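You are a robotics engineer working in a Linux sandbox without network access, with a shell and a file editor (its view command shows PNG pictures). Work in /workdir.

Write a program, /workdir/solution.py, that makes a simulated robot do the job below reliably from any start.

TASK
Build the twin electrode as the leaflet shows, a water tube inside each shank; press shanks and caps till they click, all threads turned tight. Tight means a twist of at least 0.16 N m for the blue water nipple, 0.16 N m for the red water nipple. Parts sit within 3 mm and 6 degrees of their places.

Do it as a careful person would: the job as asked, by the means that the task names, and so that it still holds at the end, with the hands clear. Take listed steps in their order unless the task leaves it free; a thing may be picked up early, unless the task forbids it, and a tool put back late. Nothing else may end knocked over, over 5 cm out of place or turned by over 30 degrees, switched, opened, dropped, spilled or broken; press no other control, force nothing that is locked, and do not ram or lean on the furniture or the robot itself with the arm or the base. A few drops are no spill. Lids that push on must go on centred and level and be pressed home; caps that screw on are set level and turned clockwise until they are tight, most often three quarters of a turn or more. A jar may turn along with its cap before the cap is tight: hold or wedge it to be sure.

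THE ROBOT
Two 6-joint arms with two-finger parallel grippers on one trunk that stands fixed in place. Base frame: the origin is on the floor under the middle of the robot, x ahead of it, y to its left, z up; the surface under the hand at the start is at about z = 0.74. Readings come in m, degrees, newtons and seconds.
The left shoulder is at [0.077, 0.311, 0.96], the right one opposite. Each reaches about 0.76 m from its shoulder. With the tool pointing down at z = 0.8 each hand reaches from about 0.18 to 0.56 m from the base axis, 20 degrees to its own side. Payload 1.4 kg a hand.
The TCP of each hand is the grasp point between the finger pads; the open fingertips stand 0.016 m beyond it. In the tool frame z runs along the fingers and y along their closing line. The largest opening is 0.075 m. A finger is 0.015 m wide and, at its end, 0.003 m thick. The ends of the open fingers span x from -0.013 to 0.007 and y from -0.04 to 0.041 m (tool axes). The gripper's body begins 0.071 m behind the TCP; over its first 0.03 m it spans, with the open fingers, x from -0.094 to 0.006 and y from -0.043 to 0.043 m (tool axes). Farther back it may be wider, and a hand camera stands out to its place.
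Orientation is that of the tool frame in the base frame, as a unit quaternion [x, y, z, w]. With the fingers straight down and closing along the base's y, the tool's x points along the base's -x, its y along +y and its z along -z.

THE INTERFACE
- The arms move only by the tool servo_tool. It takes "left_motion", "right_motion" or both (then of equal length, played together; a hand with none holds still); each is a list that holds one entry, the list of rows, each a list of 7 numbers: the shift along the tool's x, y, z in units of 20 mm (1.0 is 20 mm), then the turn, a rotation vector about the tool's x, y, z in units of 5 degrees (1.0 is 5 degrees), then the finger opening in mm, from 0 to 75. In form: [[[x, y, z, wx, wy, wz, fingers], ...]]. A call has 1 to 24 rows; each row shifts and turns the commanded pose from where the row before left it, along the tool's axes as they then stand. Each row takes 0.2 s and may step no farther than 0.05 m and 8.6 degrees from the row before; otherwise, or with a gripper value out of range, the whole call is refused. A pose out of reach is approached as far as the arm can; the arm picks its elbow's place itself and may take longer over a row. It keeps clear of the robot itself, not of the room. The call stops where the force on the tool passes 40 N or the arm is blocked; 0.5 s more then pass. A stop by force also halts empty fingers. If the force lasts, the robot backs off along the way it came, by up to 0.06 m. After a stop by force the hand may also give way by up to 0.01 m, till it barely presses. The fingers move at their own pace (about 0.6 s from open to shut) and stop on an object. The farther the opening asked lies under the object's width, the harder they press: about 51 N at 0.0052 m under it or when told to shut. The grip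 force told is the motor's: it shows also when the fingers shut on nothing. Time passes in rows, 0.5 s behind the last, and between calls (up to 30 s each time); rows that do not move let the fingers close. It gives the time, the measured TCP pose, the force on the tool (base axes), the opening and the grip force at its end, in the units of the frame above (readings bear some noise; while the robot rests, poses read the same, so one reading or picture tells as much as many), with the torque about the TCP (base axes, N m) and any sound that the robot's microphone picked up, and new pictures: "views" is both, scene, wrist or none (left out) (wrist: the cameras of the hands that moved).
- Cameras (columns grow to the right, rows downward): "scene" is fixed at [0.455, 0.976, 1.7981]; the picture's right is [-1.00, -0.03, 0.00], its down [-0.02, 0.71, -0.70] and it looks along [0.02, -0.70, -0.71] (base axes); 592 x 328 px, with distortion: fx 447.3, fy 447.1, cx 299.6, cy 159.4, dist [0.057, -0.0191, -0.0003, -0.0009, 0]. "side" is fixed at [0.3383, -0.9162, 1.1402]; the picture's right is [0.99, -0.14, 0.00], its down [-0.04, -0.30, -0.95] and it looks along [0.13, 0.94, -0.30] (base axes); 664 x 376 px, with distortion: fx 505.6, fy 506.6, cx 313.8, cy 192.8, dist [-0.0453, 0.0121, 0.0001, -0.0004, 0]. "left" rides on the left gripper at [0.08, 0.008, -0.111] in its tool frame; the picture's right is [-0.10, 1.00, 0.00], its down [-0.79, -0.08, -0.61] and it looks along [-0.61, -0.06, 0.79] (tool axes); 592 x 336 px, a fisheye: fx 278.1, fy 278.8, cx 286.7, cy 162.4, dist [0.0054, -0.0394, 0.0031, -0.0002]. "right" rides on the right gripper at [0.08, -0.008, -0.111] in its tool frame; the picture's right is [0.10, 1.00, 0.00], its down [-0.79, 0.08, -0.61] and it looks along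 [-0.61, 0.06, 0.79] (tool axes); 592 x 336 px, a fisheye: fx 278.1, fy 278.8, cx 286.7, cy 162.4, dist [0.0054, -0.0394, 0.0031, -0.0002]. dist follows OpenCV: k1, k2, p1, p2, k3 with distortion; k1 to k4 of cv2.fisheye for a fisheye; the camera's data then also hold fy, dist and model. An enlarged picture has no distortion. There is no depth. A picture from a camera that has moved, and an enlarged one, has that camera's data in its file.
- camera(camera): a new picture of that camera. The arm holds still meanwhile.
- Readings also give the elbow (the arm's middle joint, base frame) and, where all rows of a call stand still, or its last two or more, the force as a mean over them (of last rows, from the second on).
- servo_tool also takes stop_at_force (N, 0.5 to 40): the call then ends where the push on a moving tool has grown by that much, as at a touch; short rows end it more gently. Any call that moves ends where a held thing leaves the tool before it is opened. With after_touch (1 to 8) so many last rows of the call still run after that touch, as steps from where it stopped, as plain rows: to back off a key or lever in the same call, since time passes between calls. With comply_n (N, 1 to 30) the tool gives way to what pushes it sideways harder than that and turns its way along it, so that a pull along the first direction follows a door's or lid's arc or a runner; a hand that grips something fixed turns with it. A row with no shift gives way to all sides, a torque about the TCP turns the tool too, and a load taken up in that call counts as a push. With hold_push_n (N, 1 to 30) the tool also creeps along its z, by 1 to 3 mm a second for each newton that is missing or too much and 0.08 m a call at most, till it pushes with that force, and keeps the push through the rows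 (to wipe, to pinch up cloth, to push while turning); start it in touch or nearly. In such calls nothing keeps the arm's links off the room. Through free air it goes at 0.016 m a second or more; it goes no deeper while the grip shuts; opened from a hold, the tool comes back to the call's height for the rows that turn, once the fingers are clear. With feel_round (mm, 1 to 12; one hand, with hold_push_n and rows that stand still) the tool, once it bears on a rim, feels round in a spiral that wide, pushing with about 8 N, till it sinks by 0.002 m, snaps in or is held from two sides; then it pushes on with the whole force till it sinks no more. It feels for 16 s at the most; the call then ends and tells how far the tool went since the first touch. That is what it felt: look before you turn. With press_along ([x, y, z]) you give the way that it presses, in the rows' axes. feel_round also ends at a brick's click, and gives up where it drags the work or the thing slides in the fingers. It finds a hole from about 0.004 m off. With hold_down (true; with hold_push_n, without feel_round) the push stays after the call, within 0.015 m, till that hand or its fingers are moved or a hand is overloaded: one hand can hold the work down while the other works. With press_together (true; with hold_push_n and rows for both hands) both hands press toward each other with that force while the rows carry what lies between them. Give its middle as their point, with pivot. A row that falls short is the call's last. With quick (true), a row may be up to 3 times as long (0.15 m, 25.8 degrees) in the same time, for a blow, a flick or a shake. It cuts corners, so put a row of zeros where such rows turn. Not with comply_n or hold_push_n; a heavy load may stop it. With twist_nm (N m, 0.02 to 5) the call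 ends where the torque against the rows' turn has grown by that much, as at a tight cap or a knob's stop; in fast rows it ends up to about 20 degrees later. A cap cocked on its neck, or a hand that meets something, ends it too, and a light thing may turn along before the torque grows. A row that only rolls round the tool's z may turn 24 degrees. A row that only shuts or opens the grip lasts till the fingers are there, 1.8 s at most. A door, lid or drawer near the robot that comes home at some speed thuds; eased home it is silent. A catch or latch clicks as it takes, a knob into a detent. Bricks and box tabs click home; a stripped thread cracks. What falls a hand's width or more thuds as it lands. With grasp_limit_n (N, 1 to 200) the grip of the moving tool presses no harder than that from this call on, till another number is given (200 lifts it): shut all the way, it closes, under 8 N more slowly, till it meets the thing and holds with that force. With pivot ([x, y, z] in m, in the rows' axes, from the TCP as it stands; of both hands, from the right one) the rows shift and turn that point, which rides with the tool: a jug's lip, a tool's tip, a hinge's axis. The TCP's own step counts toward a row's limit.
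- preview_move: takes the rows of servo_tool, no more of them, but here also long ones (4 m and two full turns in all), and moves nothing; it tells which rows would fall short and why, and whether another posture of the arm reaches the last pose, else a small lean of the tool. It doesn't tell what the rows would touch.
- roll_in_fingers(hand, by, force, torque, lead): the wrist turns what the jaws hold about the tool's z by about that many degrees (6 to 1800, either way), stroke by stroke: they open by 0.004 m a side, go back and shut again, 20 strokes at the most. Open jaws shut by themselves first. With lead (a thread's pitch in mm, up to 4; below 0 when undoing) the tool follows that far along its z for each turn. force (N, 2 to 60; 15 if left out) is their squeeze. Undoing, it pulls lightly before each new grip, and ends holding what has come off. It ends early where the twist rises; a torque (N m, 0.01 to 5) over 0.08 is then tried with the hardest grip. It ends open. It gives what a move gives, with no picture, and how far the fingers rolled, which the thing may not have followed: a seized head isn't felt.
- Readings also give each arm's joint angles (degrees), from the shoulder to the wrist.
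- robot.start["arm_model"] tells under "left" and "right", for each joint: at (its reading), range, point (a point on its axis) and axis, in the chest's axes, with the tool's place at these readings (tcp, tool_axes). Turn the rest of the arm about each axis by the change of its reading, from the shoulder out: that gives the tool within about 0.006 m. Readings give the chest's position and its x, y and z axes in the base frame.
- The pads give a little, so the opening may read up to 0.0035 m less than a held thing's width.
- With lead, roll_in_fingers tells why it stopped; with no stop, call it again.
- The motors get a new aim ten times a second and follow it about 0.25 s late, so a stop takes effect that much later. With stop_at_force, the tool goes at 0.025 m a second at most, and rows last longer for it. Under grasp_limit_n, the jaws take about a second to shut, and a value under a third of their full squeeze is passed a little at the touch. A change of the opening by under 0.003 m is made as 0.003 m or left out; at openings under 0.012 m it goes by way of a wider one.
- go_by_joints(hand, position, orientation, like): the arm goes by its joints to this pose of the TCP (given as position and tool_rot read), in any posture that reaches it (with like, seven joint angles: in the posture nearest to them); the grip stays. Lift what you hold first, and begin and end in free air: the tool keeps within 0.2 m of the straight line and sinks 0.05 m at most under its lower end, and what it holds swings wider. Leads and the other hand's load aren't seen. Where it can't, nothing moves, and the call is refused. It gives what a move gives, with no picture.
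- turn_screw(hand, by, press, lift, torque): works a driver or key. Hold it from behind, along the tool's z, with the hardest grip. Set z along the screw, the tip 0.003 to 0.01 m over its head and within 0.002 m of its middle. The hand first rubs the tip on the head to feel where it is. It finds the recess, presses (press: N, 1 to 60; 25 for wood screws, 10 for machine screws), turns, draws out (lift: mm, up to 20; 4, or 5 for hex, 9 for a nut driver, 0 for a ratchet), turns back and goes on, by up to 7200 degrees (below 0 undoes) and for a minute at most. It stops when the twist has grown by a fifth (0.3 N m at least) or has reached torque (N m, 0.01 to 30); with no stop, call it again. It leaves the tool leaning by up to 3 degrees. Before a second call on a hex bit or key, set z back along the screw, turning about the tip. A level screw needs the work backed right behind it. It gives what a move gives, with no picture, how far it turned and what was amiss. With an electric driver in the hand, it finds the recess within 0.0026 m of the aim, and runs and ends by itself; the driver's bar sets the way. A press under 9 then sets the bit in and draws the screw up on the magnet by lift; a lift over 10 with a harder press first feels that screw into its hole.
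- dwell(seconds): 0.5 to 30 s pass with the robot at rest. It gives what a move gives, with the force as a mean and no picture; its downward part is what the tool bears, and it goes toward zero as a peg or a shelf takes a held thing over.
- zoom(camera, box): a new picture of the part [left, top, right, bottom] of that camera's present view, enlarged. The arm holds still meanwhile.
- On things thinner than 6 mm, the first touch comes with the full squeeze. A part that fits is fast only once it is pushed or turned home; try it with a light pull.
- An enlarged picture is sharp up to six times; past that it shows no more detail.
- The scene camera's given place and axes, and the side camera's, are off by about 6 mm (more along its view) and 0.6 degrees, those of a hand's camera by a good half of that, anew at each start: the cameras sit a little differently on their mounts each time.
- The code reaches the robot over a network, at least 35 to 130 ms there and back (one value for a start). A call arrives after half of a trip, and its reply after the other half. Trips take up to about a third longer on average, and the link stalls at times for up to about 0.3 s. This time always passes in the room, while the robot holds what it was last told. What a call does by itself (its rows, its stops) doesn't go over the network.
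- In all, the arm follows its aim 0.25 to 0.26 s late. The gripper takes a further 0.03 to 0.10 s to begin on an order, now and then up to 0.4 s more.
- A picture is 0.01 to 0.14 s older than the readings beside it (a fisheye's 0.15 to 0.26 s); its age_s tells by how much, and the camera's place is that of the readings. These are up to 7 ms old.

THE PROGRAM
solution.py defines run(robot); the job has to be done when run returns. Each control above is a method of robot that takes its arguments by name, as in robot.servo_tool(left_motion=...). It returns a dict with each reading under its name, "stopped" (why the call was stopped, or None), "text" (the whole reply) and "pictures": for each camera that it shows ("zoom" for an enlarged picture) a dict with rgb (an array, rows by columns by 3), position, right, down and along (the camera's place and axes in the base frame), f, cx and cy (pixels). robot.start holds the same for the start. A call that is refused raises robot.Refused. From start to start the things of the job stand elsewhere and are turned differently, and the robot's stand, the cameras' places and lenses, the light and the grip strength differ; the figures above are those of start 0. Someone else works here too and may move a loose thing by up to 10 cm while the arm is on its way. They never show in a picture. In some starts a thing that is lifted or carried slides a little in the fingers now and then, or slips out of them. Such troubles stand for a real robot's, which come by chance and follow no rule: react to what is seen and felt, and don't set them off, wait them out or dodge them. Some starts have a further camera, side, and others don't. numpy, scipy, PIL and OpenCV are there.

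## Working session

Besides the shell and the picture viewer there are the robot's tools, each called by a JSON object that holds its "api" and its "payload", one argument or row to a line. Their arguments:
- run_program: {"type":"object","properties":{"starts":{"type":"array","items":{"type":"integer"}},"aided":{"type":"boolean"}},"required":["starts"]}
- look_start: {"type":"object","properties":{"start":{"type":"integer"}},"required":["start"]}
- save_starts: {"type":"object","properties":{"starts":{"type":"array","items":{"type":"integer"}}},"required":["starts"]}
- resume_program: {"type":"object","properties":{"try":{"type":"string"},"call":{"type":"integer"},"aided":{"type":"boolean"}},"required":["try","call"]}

Start 0 reads:
time: 0.0
left_position: [0.2622, 0.4664, 0.9981]
left_tool_rot: [-0.001, 1.0, 0.008, 0.0]
left_ft_force: [0.0, -0.5, 0.7]
left_moment: [0.06, 0.0, -0.02]
left_width: 0.075
left_grasp_force: 0.1
left_joint angles: [-33.6, 5.1, 0.0, 95.2, 79.2, 90.8, -33.5]
left_elbow: [0.0959, 0.324, 1.2229]
right_position: [0.2616, -0.4604, 1.007]
right_tool_rot: [0.001, 1.0, -0.009, 0.0]
right_ft_force: [-0.1, -0.2, -0.7]
right_moment: [-0.02, 0.02, 0.0]
right_width: 0.075
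right_grasp_force: 0.0
right_joint angles: [-32.7, 4.3, 0.0, 94.0, 81.1, 90.8, -32.6]
right_elbow: [0.0939, -0.3221, 1.2229]
chest position: [0.0001, 0.0001, 0.9599]
chest axes: [[1.0, 0.0, 0.0], [0.0, 1.0, 0.0], [0.0, 0.0, 1.0]]
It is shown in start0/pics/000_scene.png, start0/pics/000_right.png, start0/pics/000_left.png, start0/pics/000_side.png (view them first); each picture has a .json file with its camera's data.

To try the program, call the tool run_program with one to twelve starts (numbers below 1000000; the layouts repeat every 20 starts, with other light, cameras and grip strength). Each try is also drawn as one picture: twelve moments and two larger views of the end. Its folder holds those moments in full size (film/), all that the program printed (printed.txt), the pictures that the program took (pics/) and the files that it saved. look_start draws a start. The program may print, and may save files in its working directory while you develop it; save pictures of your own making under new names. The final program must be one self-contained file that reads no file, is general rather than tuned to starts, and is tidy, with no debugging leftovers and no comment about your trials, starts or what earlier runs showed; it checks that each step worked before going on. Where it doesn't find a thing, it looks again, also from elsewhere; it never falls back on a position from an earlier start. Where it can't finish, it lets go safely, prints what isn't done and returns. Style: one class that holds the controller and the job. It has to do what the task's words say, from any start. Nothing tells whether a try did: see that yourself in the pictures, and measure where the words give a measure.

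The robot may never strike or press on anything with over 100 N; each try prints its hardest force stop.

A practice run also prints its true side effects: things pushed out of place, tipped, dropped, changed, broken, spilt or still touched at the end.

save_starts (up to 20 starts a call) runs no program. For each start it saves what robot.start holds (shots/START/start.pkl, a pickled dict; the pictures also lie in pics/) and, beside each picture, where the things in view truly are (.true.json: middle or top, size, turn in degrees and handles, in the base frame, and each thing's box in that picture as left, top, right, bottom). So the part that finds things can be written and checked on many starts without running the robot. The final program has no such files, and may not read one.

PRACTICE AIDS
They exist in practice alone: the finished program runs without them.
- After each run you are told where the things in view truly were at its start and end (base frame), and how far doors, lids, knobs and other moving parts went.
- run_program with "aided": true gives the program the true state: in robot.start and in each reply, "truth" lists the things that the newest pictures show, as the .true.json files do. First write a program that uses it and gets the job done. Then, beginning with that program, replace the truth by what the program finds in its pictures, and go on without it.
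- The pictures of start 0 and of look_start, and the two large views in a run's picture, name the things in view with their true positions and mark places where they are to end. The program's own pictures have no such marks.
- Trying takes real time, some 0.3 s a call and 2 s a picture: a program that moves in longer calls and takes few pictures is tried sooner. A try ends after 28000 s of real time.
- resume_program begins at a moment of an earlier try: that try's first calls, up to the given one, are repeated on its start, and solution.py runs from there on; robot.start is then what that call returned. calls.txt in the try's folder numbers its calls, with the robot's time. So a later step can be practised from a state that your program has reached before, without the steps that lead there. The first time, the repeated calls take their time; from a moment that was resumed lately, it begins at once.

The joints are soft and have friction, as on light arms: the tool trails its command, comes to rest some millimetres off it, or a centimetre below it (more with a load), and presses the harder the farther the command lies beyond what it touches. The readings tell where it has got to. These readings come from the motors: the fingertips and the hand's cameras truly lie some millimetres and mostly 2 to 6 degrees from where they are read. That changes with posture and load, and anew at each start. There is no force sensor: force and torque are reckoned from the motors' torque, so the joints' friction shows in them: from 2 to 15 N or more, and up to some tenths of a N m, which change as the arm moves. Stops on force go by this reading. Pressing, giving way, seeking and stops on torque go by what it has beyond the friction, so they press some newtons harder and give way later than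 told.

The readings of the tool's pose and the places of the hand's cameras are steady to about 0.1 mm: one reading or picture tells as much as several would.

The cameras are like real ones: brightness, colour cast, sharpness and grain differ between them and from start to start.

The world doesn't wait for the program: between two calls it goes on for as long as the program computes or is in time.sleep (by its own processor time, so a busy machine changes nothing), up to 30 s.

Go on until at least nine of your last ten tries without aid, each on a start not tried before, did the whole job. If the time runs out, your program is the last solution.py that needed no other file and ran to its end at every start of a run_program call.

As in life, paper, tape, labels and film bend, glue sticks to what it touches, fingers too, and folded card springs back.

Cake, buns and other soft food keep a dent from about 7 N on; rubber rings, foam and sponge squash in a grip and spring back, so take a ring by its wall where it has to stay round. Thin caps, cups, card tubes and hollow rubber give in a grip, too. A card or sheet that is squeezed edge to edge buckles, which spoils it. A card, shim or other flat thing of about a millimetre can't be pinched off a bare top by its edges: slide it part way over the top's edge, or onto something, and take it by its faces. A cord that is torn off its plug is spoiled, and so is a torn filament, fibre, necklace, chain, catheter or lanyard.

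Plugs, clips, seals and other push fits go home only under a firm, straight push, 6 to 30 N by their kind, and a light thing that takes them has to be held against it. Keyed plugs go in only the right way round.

```bash
cd /workdir; ls -laR . | head -50; cat start0/pics/*.json; nproc; free -g; python3 -c "import cv2, scipy, numpy; print(cv2.__version__, scipy.__version__, numpy.__version__)"; pip list 2>/dev/null | head -60
```

```text
.:
total 16
drwxr-xr-x  4 agent agent 4096 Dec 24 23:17 .
drwxr-xr-x 22 root  root  4096 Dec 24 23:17 ..
drwxr-xr-x  2 agent agent 4096 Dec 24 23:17 pics
drwxr-xr-x  3 agent agent 4096 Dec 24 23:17 start0

./pics:
total 8
drwxr-xr-x 2 agent agent 4096 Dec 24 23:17 .
drwxr-xr-x 4 agent agent 4096 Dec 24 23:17 ..

./start0:
total 12
drwxr-xr-x 3 agent agent 4096 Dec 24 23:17 .
drwxr-xr-x 4 agent agent 4096 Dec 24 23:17 ..
drwxr-xr-x 2 agent agent 4096 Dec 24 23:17 pics

./start0/pics:
total 1184
drwxr-xr-x 2 agent agent   4096 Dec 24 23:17 .
drwxr-xr-x 3 agent agent   4096 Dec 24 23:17 ..
-rw-r--r-- 1 agent agent    276 Jan  1  1970 000_left.json
-rw-r--r-- 1 agent agent 303238 Jan  1  1970 000_left.png
-rw-r--r-- 1 agent agent    272 Jan  1  1970 000_right.json
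-rw-r--r-- 1 agent agent 241042 Jan  1  1970 000_right.png
-rw-r--r-- 1 agent agent    276 Jan  1  1970 000_scene.json
-rw-r--r-- 1 agent agent 283280 Jan  1  1970 000_scene.png
-rw-r--r-- 1 agent agent    277 Jan  1  1970 000_side.json
-rw-r--r-- 1 agent agent 350143 Jan  1  1970 000_side.png
{"position": [0.1817, 0.4727, 1.1102], "right": [0.0928, 0.9955, 0.0167], "down": [0.7866, -0.0835, 0.6117], "along": [0.6104, -0.0436, -0.7909], "f": 278.1, "cx": 286.7, "cy": 162.4, "fy": 278.8, "dist": [0.0054, -0.0394, 0.0031, -0.0002], "model": "fisheye", "age_s": 0.186}{"position": [0.1826, -0.4667, 1.12], "right": [-0.0987, 0.995, -0.0178], "down": [0.786, 0.089, 0.6118], "along": [0.6103, 0.0465, -0.7909], "f": 278.1, "cx": 286.7, "cy": 162.4, "fy": 278.8, "dist": [0.0054, -0.0394, 0.0031, -0.0002], "model": "fisheye", "age_s": 0.192}{"position": [0.455, 0.976, 1.7981], "right": [-0.9994, -0.0346, 0.0], "down": [-0.0246, 0.7107, -0.7031], "along": [0.0243, -0.7027, -0.7111], "f": 447.3, "cx": 299.6, "cy": 159.4, "fy": 447.1, "dist": [0.057, -0.0191, -0.0003, -0.0009, 0], "model": "radial", "age_s": 0.103}{"position": [0.3383, -0.9162, 1.1402], "right": [0.9908, -0.1351, 0.0], "down": [-0.041, -0.3008, -0.9528], "along": [0.1287, 0.9441, -0.3036], "f": 505.6, "cx": 313.8, "cy": 192.8, "fy": 506.6, "dist": [-0.0453, 0.0121, 0.0001, -0.0004, 0], "model": "radial", "age_s": 0.122}2
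               total        used        free      shared  buff/cache   available
Mem:               3           0           3           0           0           3
Swap:              0           0           0
4.12.0 1.16.1 2.3.5
```

View /workdir/start0/pics/000_scene.png

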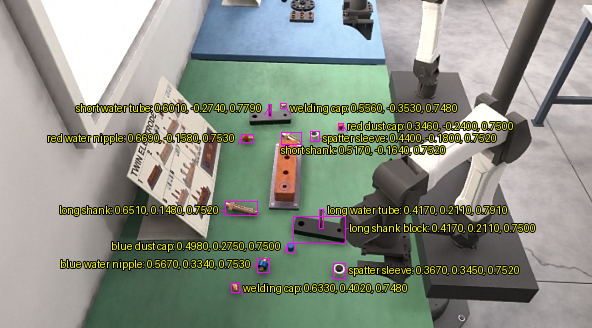

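View /workdir/start0/pics/000_side.png

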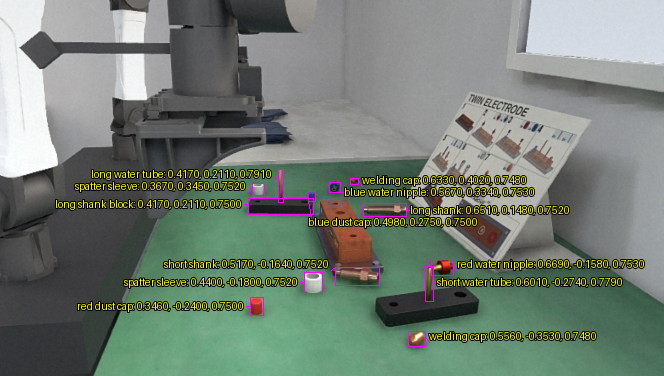

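View /workdir/start0/pics/000_left.png

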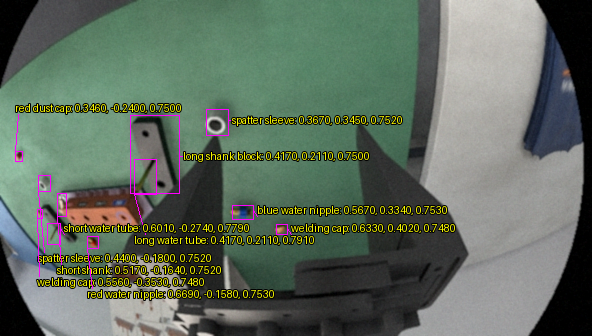

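View /workdir/start0/pics/000_right.png

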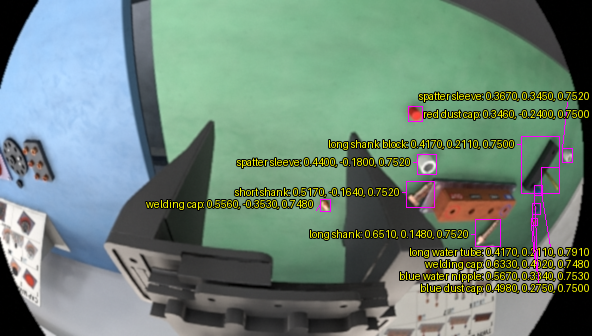

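{"api": "save_starts", "payload": {
  "starts": [0,1,2,3,4,5,6,7,8,9,10,11,12,13,14,15,16,17,18,19]
}}

```text
shots/0: start.pkl, pics/000_scene.true.json, pics/000_right.true.json, pics/000_left.true.json, pics/000_side.true.json
shots/1: start.pkl, pics/000_scene.true.json, pics/000_right.true.json, pics/000_left.true.json, pics/000_side.true.json
shots/2: start.pkl, pics/000_scene.true.json, pics/000_right.true.json, pics/000_left.true.json, pics/000_side.true.json
shots/3: start.pkl, pics/000_scene.true.json, pics/000_right.true.json, pics/000_left.true.json, pics/000_side.true.json
shots/4: start.pkl, pics/000_scene.true.json, pics/000_right.true.json, pics/000_left.true.json, pics/000_side.true.json
shots/5: start.pkl, pics/000_scene.true.json, pics/000_right.true.json, pics/000_left.true.json, pics/000_side.true.json
shots/6: start.pkl, pics/000_scene.true.json, pics/000_right.true.json, pics/000_left.true.json, pics/000_side.true.json
shots/7: start.pkl, pics/000_scene.true.json, pics/000_right.true.json, pics/000_left.true.json, pics/000_side.true.json
shots/8: start.pkl, pics/000_scene.true.json, pics/000_right.true.json, pics/000_left.true.json, pics/000_side.true.json
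shots/9: start.pkl, pics/000_scene.true.json, pics/000_right.true.json, pics/000_left.true.json, pics/000_side.true.json
shots/10: start.pkl, pics/000_scene.true.json, pics/000_right.true.json, pics/000_left.true.json, pics/000_side.true.json
shots/11: start.pkl, pics/000_scene.true.json, pics/000_right.true.json, pics/000_left.true.json, pics/000_side.true.json
shots/12: start.pkl, pics/000_scene.true.json, pics/000_right.true.json, pics/000_left.true.json, pics/000_side.true.json
shots/13: start.pkl, pics/000_scene.true.json, pics/000_right.true.json, pics/000_left.true.json, pics/000_side.true.json
shots/14: start.pkl, pics/000_scene.true.json, pics/000_right.true.json, pics/000_left.true.json, pics/000_side.true.json
shots/15: start.pkl, pics/000_scene.true.json, pics/000_right.true.json, pics/000_left.true.json, pics/000_side.true.json
shots/16: start.pkl, pics/000_scene.true.json, pics/000_right.true.json, pics/000_left.true.json, pics/000_side.true.json
shots/17: start.pkl, pics/000_scene.true.json, pics/000_right.true.json, pics/000_left.true.json, pics/000_side.true.json
shots/18: start.pkl, pics/000_scene.true.json, pics/000_right.true.json, pics/000_left.true.json, pics/000_side.true.json
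shots/19: start.pkl, pics/000_scene.true.json, pics/000_right.true.json, pics/000_left.true.json, pics/000_side.true.json
```

```bash
cd /workdir; cat > solution.py <<'EOF'
import numpy as np, pickle
def run(robot):
    s = robot.start
    print(s.keys())
    print(s['text'])
    print(s['arm_model'])
    print(s.get('truth'))
    print([m for m in dir(robot) if not m.startswith('_')])
    r = robot.zoom(camera='side', box=[410,80,610,260])
    print(r['text'])
    print({k:(v if k!='rgb' else v.shape) for k,v in r['pictures']['zoom'].items()})
    robot.zoom(camera='side', box=[450,90,530,170])
    robot.zoom(camera='side', box=[510,100,600,180])
    robot.zoom(camera='side', box=[420,150,510,230])
    robot.zoom(camera='side', box=[480,170,570,255])
    robot.zoom(camera='side', box=[300,190,410,300])
    robot.zoom(camera='scene', box=[120,70,230,230])
    robot.zoom(camera='scene', box=[240,120,340,220])
EOF
```

```text
(no output)
```

{"api": "run_program", "payload": {
  "starts": [0],
  "aided": true
}}

```text
start 0: the program ran to its end; ended at 1 s after 8 calls; force stops 0; side effects: none; picture: runs/002_start0/film.png
truly, at the start (base frame, m): long water tube middle [0.417, 0.211, 0.791], turned -100.0 degrees; spatter sleeve middle [0.367, 0.345, 0.752], turned -39.0 degrees; short water tube middle [0.601, -0.274, 0.779], turned -83.0 degrees; spatter sleeve middle [0.44, -0.18, 0.752], turned -46.0 degrees; long shank middle [0.651, 0.148, 0.752], turned 164.0 degrees; welding cap middle [0.633, 0.402, 0.748], turned 121.0 degrees; blue water nipple middle [0.567, 0.334, 0.753], turned -104.0 degrees; blue dust cap middle [0.498, 0.275, 0.75], turned -81.0 degrees; short shank middle [0.517, -0.164, 0.752], turned 148.0 degrees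; welding cap middle [0.556, -0.353, 0.748], turned -149.0 degrees; red water nipple middle [0.669, -0.158, 0.753], turned -173.0 degrees; red dust cap middle [0.346, -0.24, 0.75], turned -51.0 degrees; long shank block middle [0.417, 0.211, 0.75], turned -100.0 degrees
truly, at the end (base frame, m): long water tube middle [0.417, 0.211, 0.791], turned -100.0 degrees; spatter sleeve middle [0.367, 0.345, 0.752], turned -39.0 degrees; short water tube middle [0.601, -0.274, 0.779], turned -83.0 degrees; spatter sleeve middle [0.44, -0.18, 0.752], turned -46.0 degrees; long shank middle [0.651, 0.148, 0.752], turned 164.0 degrees; welding cap middle [0.633, 0.402, 0.748], turned 121.0 degrees; blue water nipple middle [0.567, 0.334, 0.753], turned -104.0 degrees; blue dust cap middle [0.498, 0.275, 0.75], turned -81.0 degrees; short shank middle [0.517, -0.164, 0.752], turned 148.0 degrees; welding cap middle [0.556, -0.353, 0.748], turned -149.0 degrees; red water nipple middle [0.669, -0.158, 0.753], turned -173.0 degrees; red dust cap middle [0.346, -0.24, 0.75], turned -51.0 degrees; long shank block middle [0.417, 0.211, 0.75], turned -100.0 degrees
 0.0], [0.5402, 0.8415, 0.0], [-0.8415, 0.5402, -0.0101], [0.0006, -0.0178, -0.9998]], 'slides': [False, False, False, False, False, False, False], 'tcp': [0.2616, -0.4605, 0.0469], 'tool_axes': [[-1.0, 0.0011, -0.0006], [0.0012, 0.9998, -0.0178], [0.0006, -0.0178, -0.9998]]}}
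[{'name': 'long water tube', 'centre': [0.417, 0.211, 0.791], 'size': [0.008, 0.008, 0.094], 'yaw': -100.0, 'tilt': 0, 'foot_top_z': [0.744, 0.838]}, {'name': 'spatter sleeve', 'centre': [0.367, 0.345, 0.752], 'size': [0.03, 0.028, 0.024], 'yaw': -39.0, 'tilt': 0, 'foot_top_z': [0.74, 0.764]}, {'name': 'short water tube', 'centre': [0.601, -0.274, 0.779], 'size': [0.008, 0.008, 0.07], 'yaw': -83.0, 'tilt': 0, 'foot_top_z': [0.744, 0.814]}, {'name': 'spatter sleeve', 'centre': [0.44, -0.18, 0.752], 'size': [0.03, 0.028, 0.024], 'yaw': -46.0, 'tilt': 0, 'foot_top_z': [0.74, 0.764]}, {'name': 'long shank', 'centre': [0.651, 0.148, 0.752], 'size': [0.025, 0.029, 0.098], 'yaw': 164.0, 'tilt': 92, 'foot_top_z': [0.737, 0.766]}, {'name': 'welding cap', 'centre': [0.633, 0.402, 0.748], 'size': [0.016, 0.016, 0.02], 'yaw': 121.0, 'tilt': 90, 'foot_top_z': [0.74, 0.756]}, {'name': 'blue water nipple', 'centre': [0.567, 0.334, 0.753], 'size': [0.026, 0.026, 0.04], 'yaw': -104.0, 'tilt': 90, 'foot_top_z': [0.74, 0.766]}, {'name': 'blue dust cap', 'centre': [0.498, 0.275, 0.75], 'size': [0.018, 0.018, 0.02], 'yaw': -81.0, 'tilt': 0, 'foot_top_z': [0.74, 0.76]}, {'name': 'short shank', 'centre': [0.517, -0.164, 0.752], 'size': [0.025, 0.029, 0.074], 'yaw': 148.0, 'tilt': 94, 'foot_top_z': [0.737, 0.767]}, {'name': 'welding cap', 'centre': [0.556, -0.353, 0.748], 'size': [0.016, 0.016, 0.02], 'yaw': -149.0, 'tilt': 90, 'foot_top_z': [0.74, 0.756]}, {'name': 'red water nipple', 'centre': [0.669, -0.158, 0.753], 'size': [0.026, 0.026, 0.04], 'yaw': -173.0, 'tilt': 90, 'foot_top_z': [0.74, 0.766]}, {'name': 'red dust cap', 'centre': [0.346, -0.24, 0.75], 'size': [0.018, 0.018, 0.02], 'yaw': -51.0, 'tilt': 0, 'foot_top_z': [0.74, 0.76]}, {'name': 'long shank block', 'centre': [0.417, 0.211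, 0.75], 'size': [0.05, 0.15, 0.021], 'yaw': -100.0, 'tilt': 0, 'foot_top_z': [0.74, 0.761]}]
['Refused', 'start']
2.06 times; it has an f, cx and cy of its own
{'position': array([ 0.3383, -0.9162,  1.1402]), 'right': array([ 0.9908, -0.1351,  0.    ]), 'down': array([-0.041 , -0.3008, -0.9528]), 'along': array([ 0.1287,  0.9441, -0.3036]), 'f': 1042.8, 'cx': -78.4, 'cy': 236.1, 'age_s': 0.078, 'rgb': (377, 664, 3)}
```

```bash
cd /workdir; ls -R runs | head -60; cat runs/002_start0/printed.txt | head -c 6000; cat runs/002_start0/calls.txt; cat shots/0/pics/000_scene.true.json
```

```text
runs:
002_start0

runs/002_start0:
calls.txt
film
film.png
pics
printed.txt
solution.py

runs/002_start0/film:
00_0s.png
01_0s.png
02_0s.png
03_0s.png
04_0s.png
05_0s.png
06_1s.png
07_1s.png
08_1s.png
09_1s.png
10_1s.png
11_1s.png

runs/002_start0/pics:
000_left.json
000_left.png
000_right.json
000_right.png
000_scene.json
000_scene.png
000_side.json
000_side.png
001_zoom.json
001_zoom.png
002_zoom.json
002_zoom.png
003_zoom.json
003_zoom.png
004_zoom.json
004_zoom.png
005_zoom.json
005_zoom.png
006_zoom.json
006_zoom.png
007_zoom.json
007_zoom.png
008_zoom.json
008_zoom.png
dict_keys(['stopped', 'text', 'time', 'left_position', 'left_tool_rot', 'left_ft_force', 'left_moment', 'left_width', 'left_grasp_force', 'left_joint angles', 'left_elbow', 'right_position', 'right_tool_rot', 'right_ft_force', 'right_moment', 'right_width', 'right_grasp_force', 'right_joint angles', 'right_elbow', 'chest position', 'chest axes', 'truth', 'pictures', 'arm_model'])
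time: 0.0
left_position: [0.2622, 0.4664, 0.9981]
left_tool_rot: [-0.001, 1.0, 0.008, 0.0]
left_ft_force: [0.0, -0.5, 0.7]
left_moment: [0.06, 0.0, -0.02]
left_width: 0.075
left_grasp_force: 0.1
left_joint angles: [-33.6, 5.1, 0.0, 95.2, 79.2, 90.8, -33.5]
left_elbow: [0.0959, 0.324, 1.2229]
right_position: [0.2616, -0.4604, 1.007]
right_tool_rot: [0.001, 1.0, -0.009, 0.0]
right_ft_force: [-0.1, -0.2, -0.7]
right_moment: [-0.02, 0.02, 0.0]
right_width: 0.075
right_grasp_force: 0.0
right_joint angles: [-32.7, 4.3, 0.0, 94.0, 81.1, 90.8, -32.6]
right_elbow: [0.0939, -0.3221, 1.2229]
chest position: [0.0001, 0.0001, 0.9599]
chest axes: [[1.0, 0.0, 0.0], [0.0, 1.0, 0.0], [0.0, 0.0, 1.0]]
{'left': {'at': [-33.6, 5.05, 0.0, 95.18, 79.24, 90.78, -33.47], 'range': [[-148.0, 173.0], [-88.0, 118.0], [0.0, 0.0], [2.0, 175.0], [-88.0, 88.0], [2.0, 178.0], [-118.0, 118.0]], 'point': [[0.06, 0.3, -0.0409], [0.0767, 0.311, 0.0], [0.0767, 0.311, 0.0], [0.096, 0.3239, 0.263], [0.3057, 0.4632, 0.2785], [0.3392, 0.4855, 0.2049], [0.3063, 0.4642, 0.1692]], 'axis': [[0.0, 0.0, -1.0], [-0.5534, 0.8329, 0.0], [0.0, 0.0, 0.0], [-0.5534, 0.8329, 0.0], [-0.5534, 0.8329, 0.0], [0.8329, 0.5534, 0.0093], [-0.0003, -0.0165, 0.9999]], 'slides': [False, False, False, False, False, False, False], 'tcp': [0.2623, 0.4663, 0.0382], 'tool_axes': [[-1.0, -0.0023, -0.0003], [-0.0023, 0.9999, 0.0165], [0.0003, 0.0165, -0.9999]]}, 'right': {'at': [-32.7, 4.31, 0.0, 94.01, 81.1, 90.84, -32.64], 'range': [[-148.0, 173.0], [-88.0, 118.0], [0.0, 0.0], [2.0, 175.0], [-88.0, 88.0], [2.0, 178.0], [-118.0, 118.0]], 'point': [[0.06, -0.3, -0.0409], [0.0768, -0.3108, 0.0], [0.0768, -0.3108, 0.0], [0.0935, -0.3215, 0.2633], [0.3049, -0.4572, 0.2871], [0.3387, -0.4789, 0.2136], [0.3055, -0.4582, 0.1779]], 'axis': [[0.0, 0.0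, 1.0], [0.5402, 0.8415, 0.0], [0.0, 0.0, 0.0], [0.5402, 0.8415, 0.0], [0.5402, 0.8415, 0.0], [-0.8415, 0.5402, -0.0101], [0.0006, -0.0178, -0.9998]], 'slides': [False, False, False, False, False, False, False], 'tcp': [0.2616, -0.4605, 0.0469], 'tool_axes': [[-1.0, 0.0011, -0.0006], [0.0012, 0.9998, -0.0178], [0.0006, -0.0178, -0.9998]]}}
[{'name': 'long water tube', 'centre': [0.417, 0.211, 0.791], 'size': [0.008, 0.008, 0.094], 'yaw': -100.0, 'tilt': 0, 'foot_top_z': [0.744, 0.838]}, {'name': 'spatter sleeve', 'centre': [0.367, 0.345, 0.752], 'size': [0.03, 0.028, 0.024], 'yaw': -39.0, 'tilt': 0, 'foot_top_z': [0.74, 0.764]}, {'name': 'short water tube', 'centre': [0.601, -0.274, 0.779], 'size': [0.008, 0.008, 0.07], 'yaw': -83.0, 'tilt': 0, 'foot_top_z': [0.744, 0.814]}, {'name': 'spatter sleeve', 'centre': [0.44, -0.18, 0.752], 'size': [0.03, 0.028, 0.024], 'yaw': -46.0, 'tilt': 0, 'foot_top_z': [0.74, 0.764]}, {'name': 'long shank', 'centre': [0.651, 0.148, 0.752], 'size': [0.025, 0.029, 0.098], 'yaw': 164.0, 'tilt': 92, 'foot_top_z': [0.737, 0.766]}, {'name': 'welding cap', 'centre': [0.633, 0.402, 0.748], 'size': [0.016, 0.016, 0.02], 'yaw': 121.0, 'tilt': 90, 'foot_top_z': [0.74, 0.756]}, {'name': 'blue water nipple', 'centre': [0.567, 0.334, 0.753], 'size': [0.026, 0.026, 0.04], 'yaw': -104.0, 'tilt': 90, 'foot_top_z': [0.74, 0.766]}, {'name': 'blue dust cap', 'centre': [0.498, 0.275, 0.75], 'size': [0.018, 0.018, 0.02], 'yaw': -81.0, 'tilt': 0, 'foot_top_z': [0.74, 0.76]}, {'name': 'short shank', 'centre': [0.517, -0.164, 0.752], 'size': [0.025, 0.029, 0.074], 'yaw': 148.0, 'tilt': 94, 'foot_top_z': [0.737, 0.767]}, {'name': 'welding cap', 'centre': [0.556, -0.353, 0.748], 'size': [0.016, 0.016, 0.02], 'yaw': -149.0, 'tilt': 90, 'foot_top_z': [0.74, 0.756]}, {'name':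 'red water nipple', 'centre': [0.669, -0.158, 0.753], 'size': [0.026, 0.026, 0.04], 'yaw': -173.0, 'tilt': 90, 'foot_top_z': [0.74, 0.766]}, {'name': 'red dust cap', 'centre': [0.346, -0.24, 0.75], 'size': [0.018, 0.018, 0.02], 'yaw': -51.0, 'tilt': 0, 'foot_top_z': [0.74, 0.76]}, {'name': 'long shank block', 'centre': [0.417, 0.211, 0.75], 'size': [0.05, 0.15, 0.021], 'yaw': -100.0, 'tilt': 0, 'foot_top_z': [0.74, 0.761]}]
['Refused', 'start']
2.06 times; it has an f, cx and cy of its own
{'position': array([ 0.3383, -0.9162,  1.1402]), 'right': array([ 0.9908, -0.1351,  0.    ]), 'down': array([-0.041 , -0.3008, -0.9528]), 'along': array([ 0.1287,  0.9441, -0.3036]), 'f': 1042.8, 'cx': -78.4, 'cy': 236.1, 'age_s': 0.078, 'rgb': (377, 664, 3)}
1 0.1 s zoom
2 0.2 s zoom
3 0.3 s zoom
4 0.4 s zoom
5 0.5 s zoom
6 0.6 s zoom
7 0.7 s zoom
8 0.8 s zoom
{"time_s": 0.0, "things": [{"name": "long water tube", "centre": [0.417, 0.211, 0.791], "size": [0.008, 0.008, 0.094], "yaw": -100.0, "tilt": 0, "foot_top_z": [0.744, 0.838], "box": [319, 209, 323, 228]}, {"name": "spatter sleeve", "centre": [0.367, 0.345, 0.752], "size": [0.03, 0.028, 0.024], "yaw": -39.0, "tilt": 0, "foot_top_z": [0.74, 0.764], "box": [333, 263, 345, 279]}, {"name": "short water tube", "centre": [0.601, -0.274, 0.779], "size": [0.008, 0.008, 0.07], "yaw": -83.0, "tilt": 0, "foot_top_z": [0.744, 0.814], "box": [268, 104, 271, 116]}, {"name": "spatter sleeve", "centre": [0.44, -0.18, 0.752], "size": [0.03, 0.028, 0.024], "yaw": -46.0, "tilt": 0, "foot_top_z": [0.74, 0.764], "box": [310, 131, 319, 141]}, {"name": "long shank", "centre": [0.651, 0.148, 0.752], "size": [0.025, 0.029, 0.098], "yaw": 164.0, "tilt": 92, "foot_top_z": [0.737, 0.766], "box": [225, 201, 257, 215]}, {"name": "welding cap", "centre": [0.633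, 0.402, 0.748], "size": [0.016, 0.016, 0.02], "yaw": 121.0, "tilt": 90, "foot_top_z": [0.74, 0.756], "box": [231, 283, 239, 292]}, {"name": "blue water nipple", "centre": [0.567, 0.334, 0.753], "size": [0.026, 0.026, 0.04], "yaw": -104.0, "tilt": 90, "foot_top_z": [0.74, 0.766], "box": [257, 258, 269, 272]}, {"name": "blue dust cap", "centre": [0.498, 0.275, 0.75], "size": [0.018, 0.018, 0.02], "yaw": -81.0, "tilt": 0, "foot_top_z": [0.74, 0.76], "box": [287, 243, 294, 252]}, {"name": "short shank", "centre": [0.517, -0.164, 0.752], "size": [0.025, 0.029, 0.074], "yaw": 148.0, "tilt": 94, "foot_top_z": [0.737, 0.767], "box": [281, 132, 301, 144]}, {"name": "welding cap", "centre": [0.556, -0.353, 0.748], "size": [0.016, 0.016, 0.02], "yaw": -149.0, "tilt": 90, "foot_top_z": [0.74, 0.756], "box": [280, 103, 286, 108]}, {"name": "red water nipple", "centre": [0.669, -0.158, 0.753], "size": [0.026, 0.026, 0.04], "yaw": -173.0, "tilt": 90, "foot_top_z": [0.74, 0.766], "box": [241, 134, 253, 142]}, {"name": "red dust cap", "centre": [0.346, -0.24, 0.75], "size": [0.018, 0.018, 0.02], "yaw": -51.0, "tilt": 0, "foot_top_z": [0.74, 0.76], "box": [338, 123, 343, 130]}, {"name": "long shank block", "centre": [0.417, 0.211, 0.75], "size": [0.05, 0.15, 0.021], "yaw": -100.0, "tilt": 0, "foot_top_z": [0.74, 0.761], "box": [293, 216, 345, 243]}]}
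```

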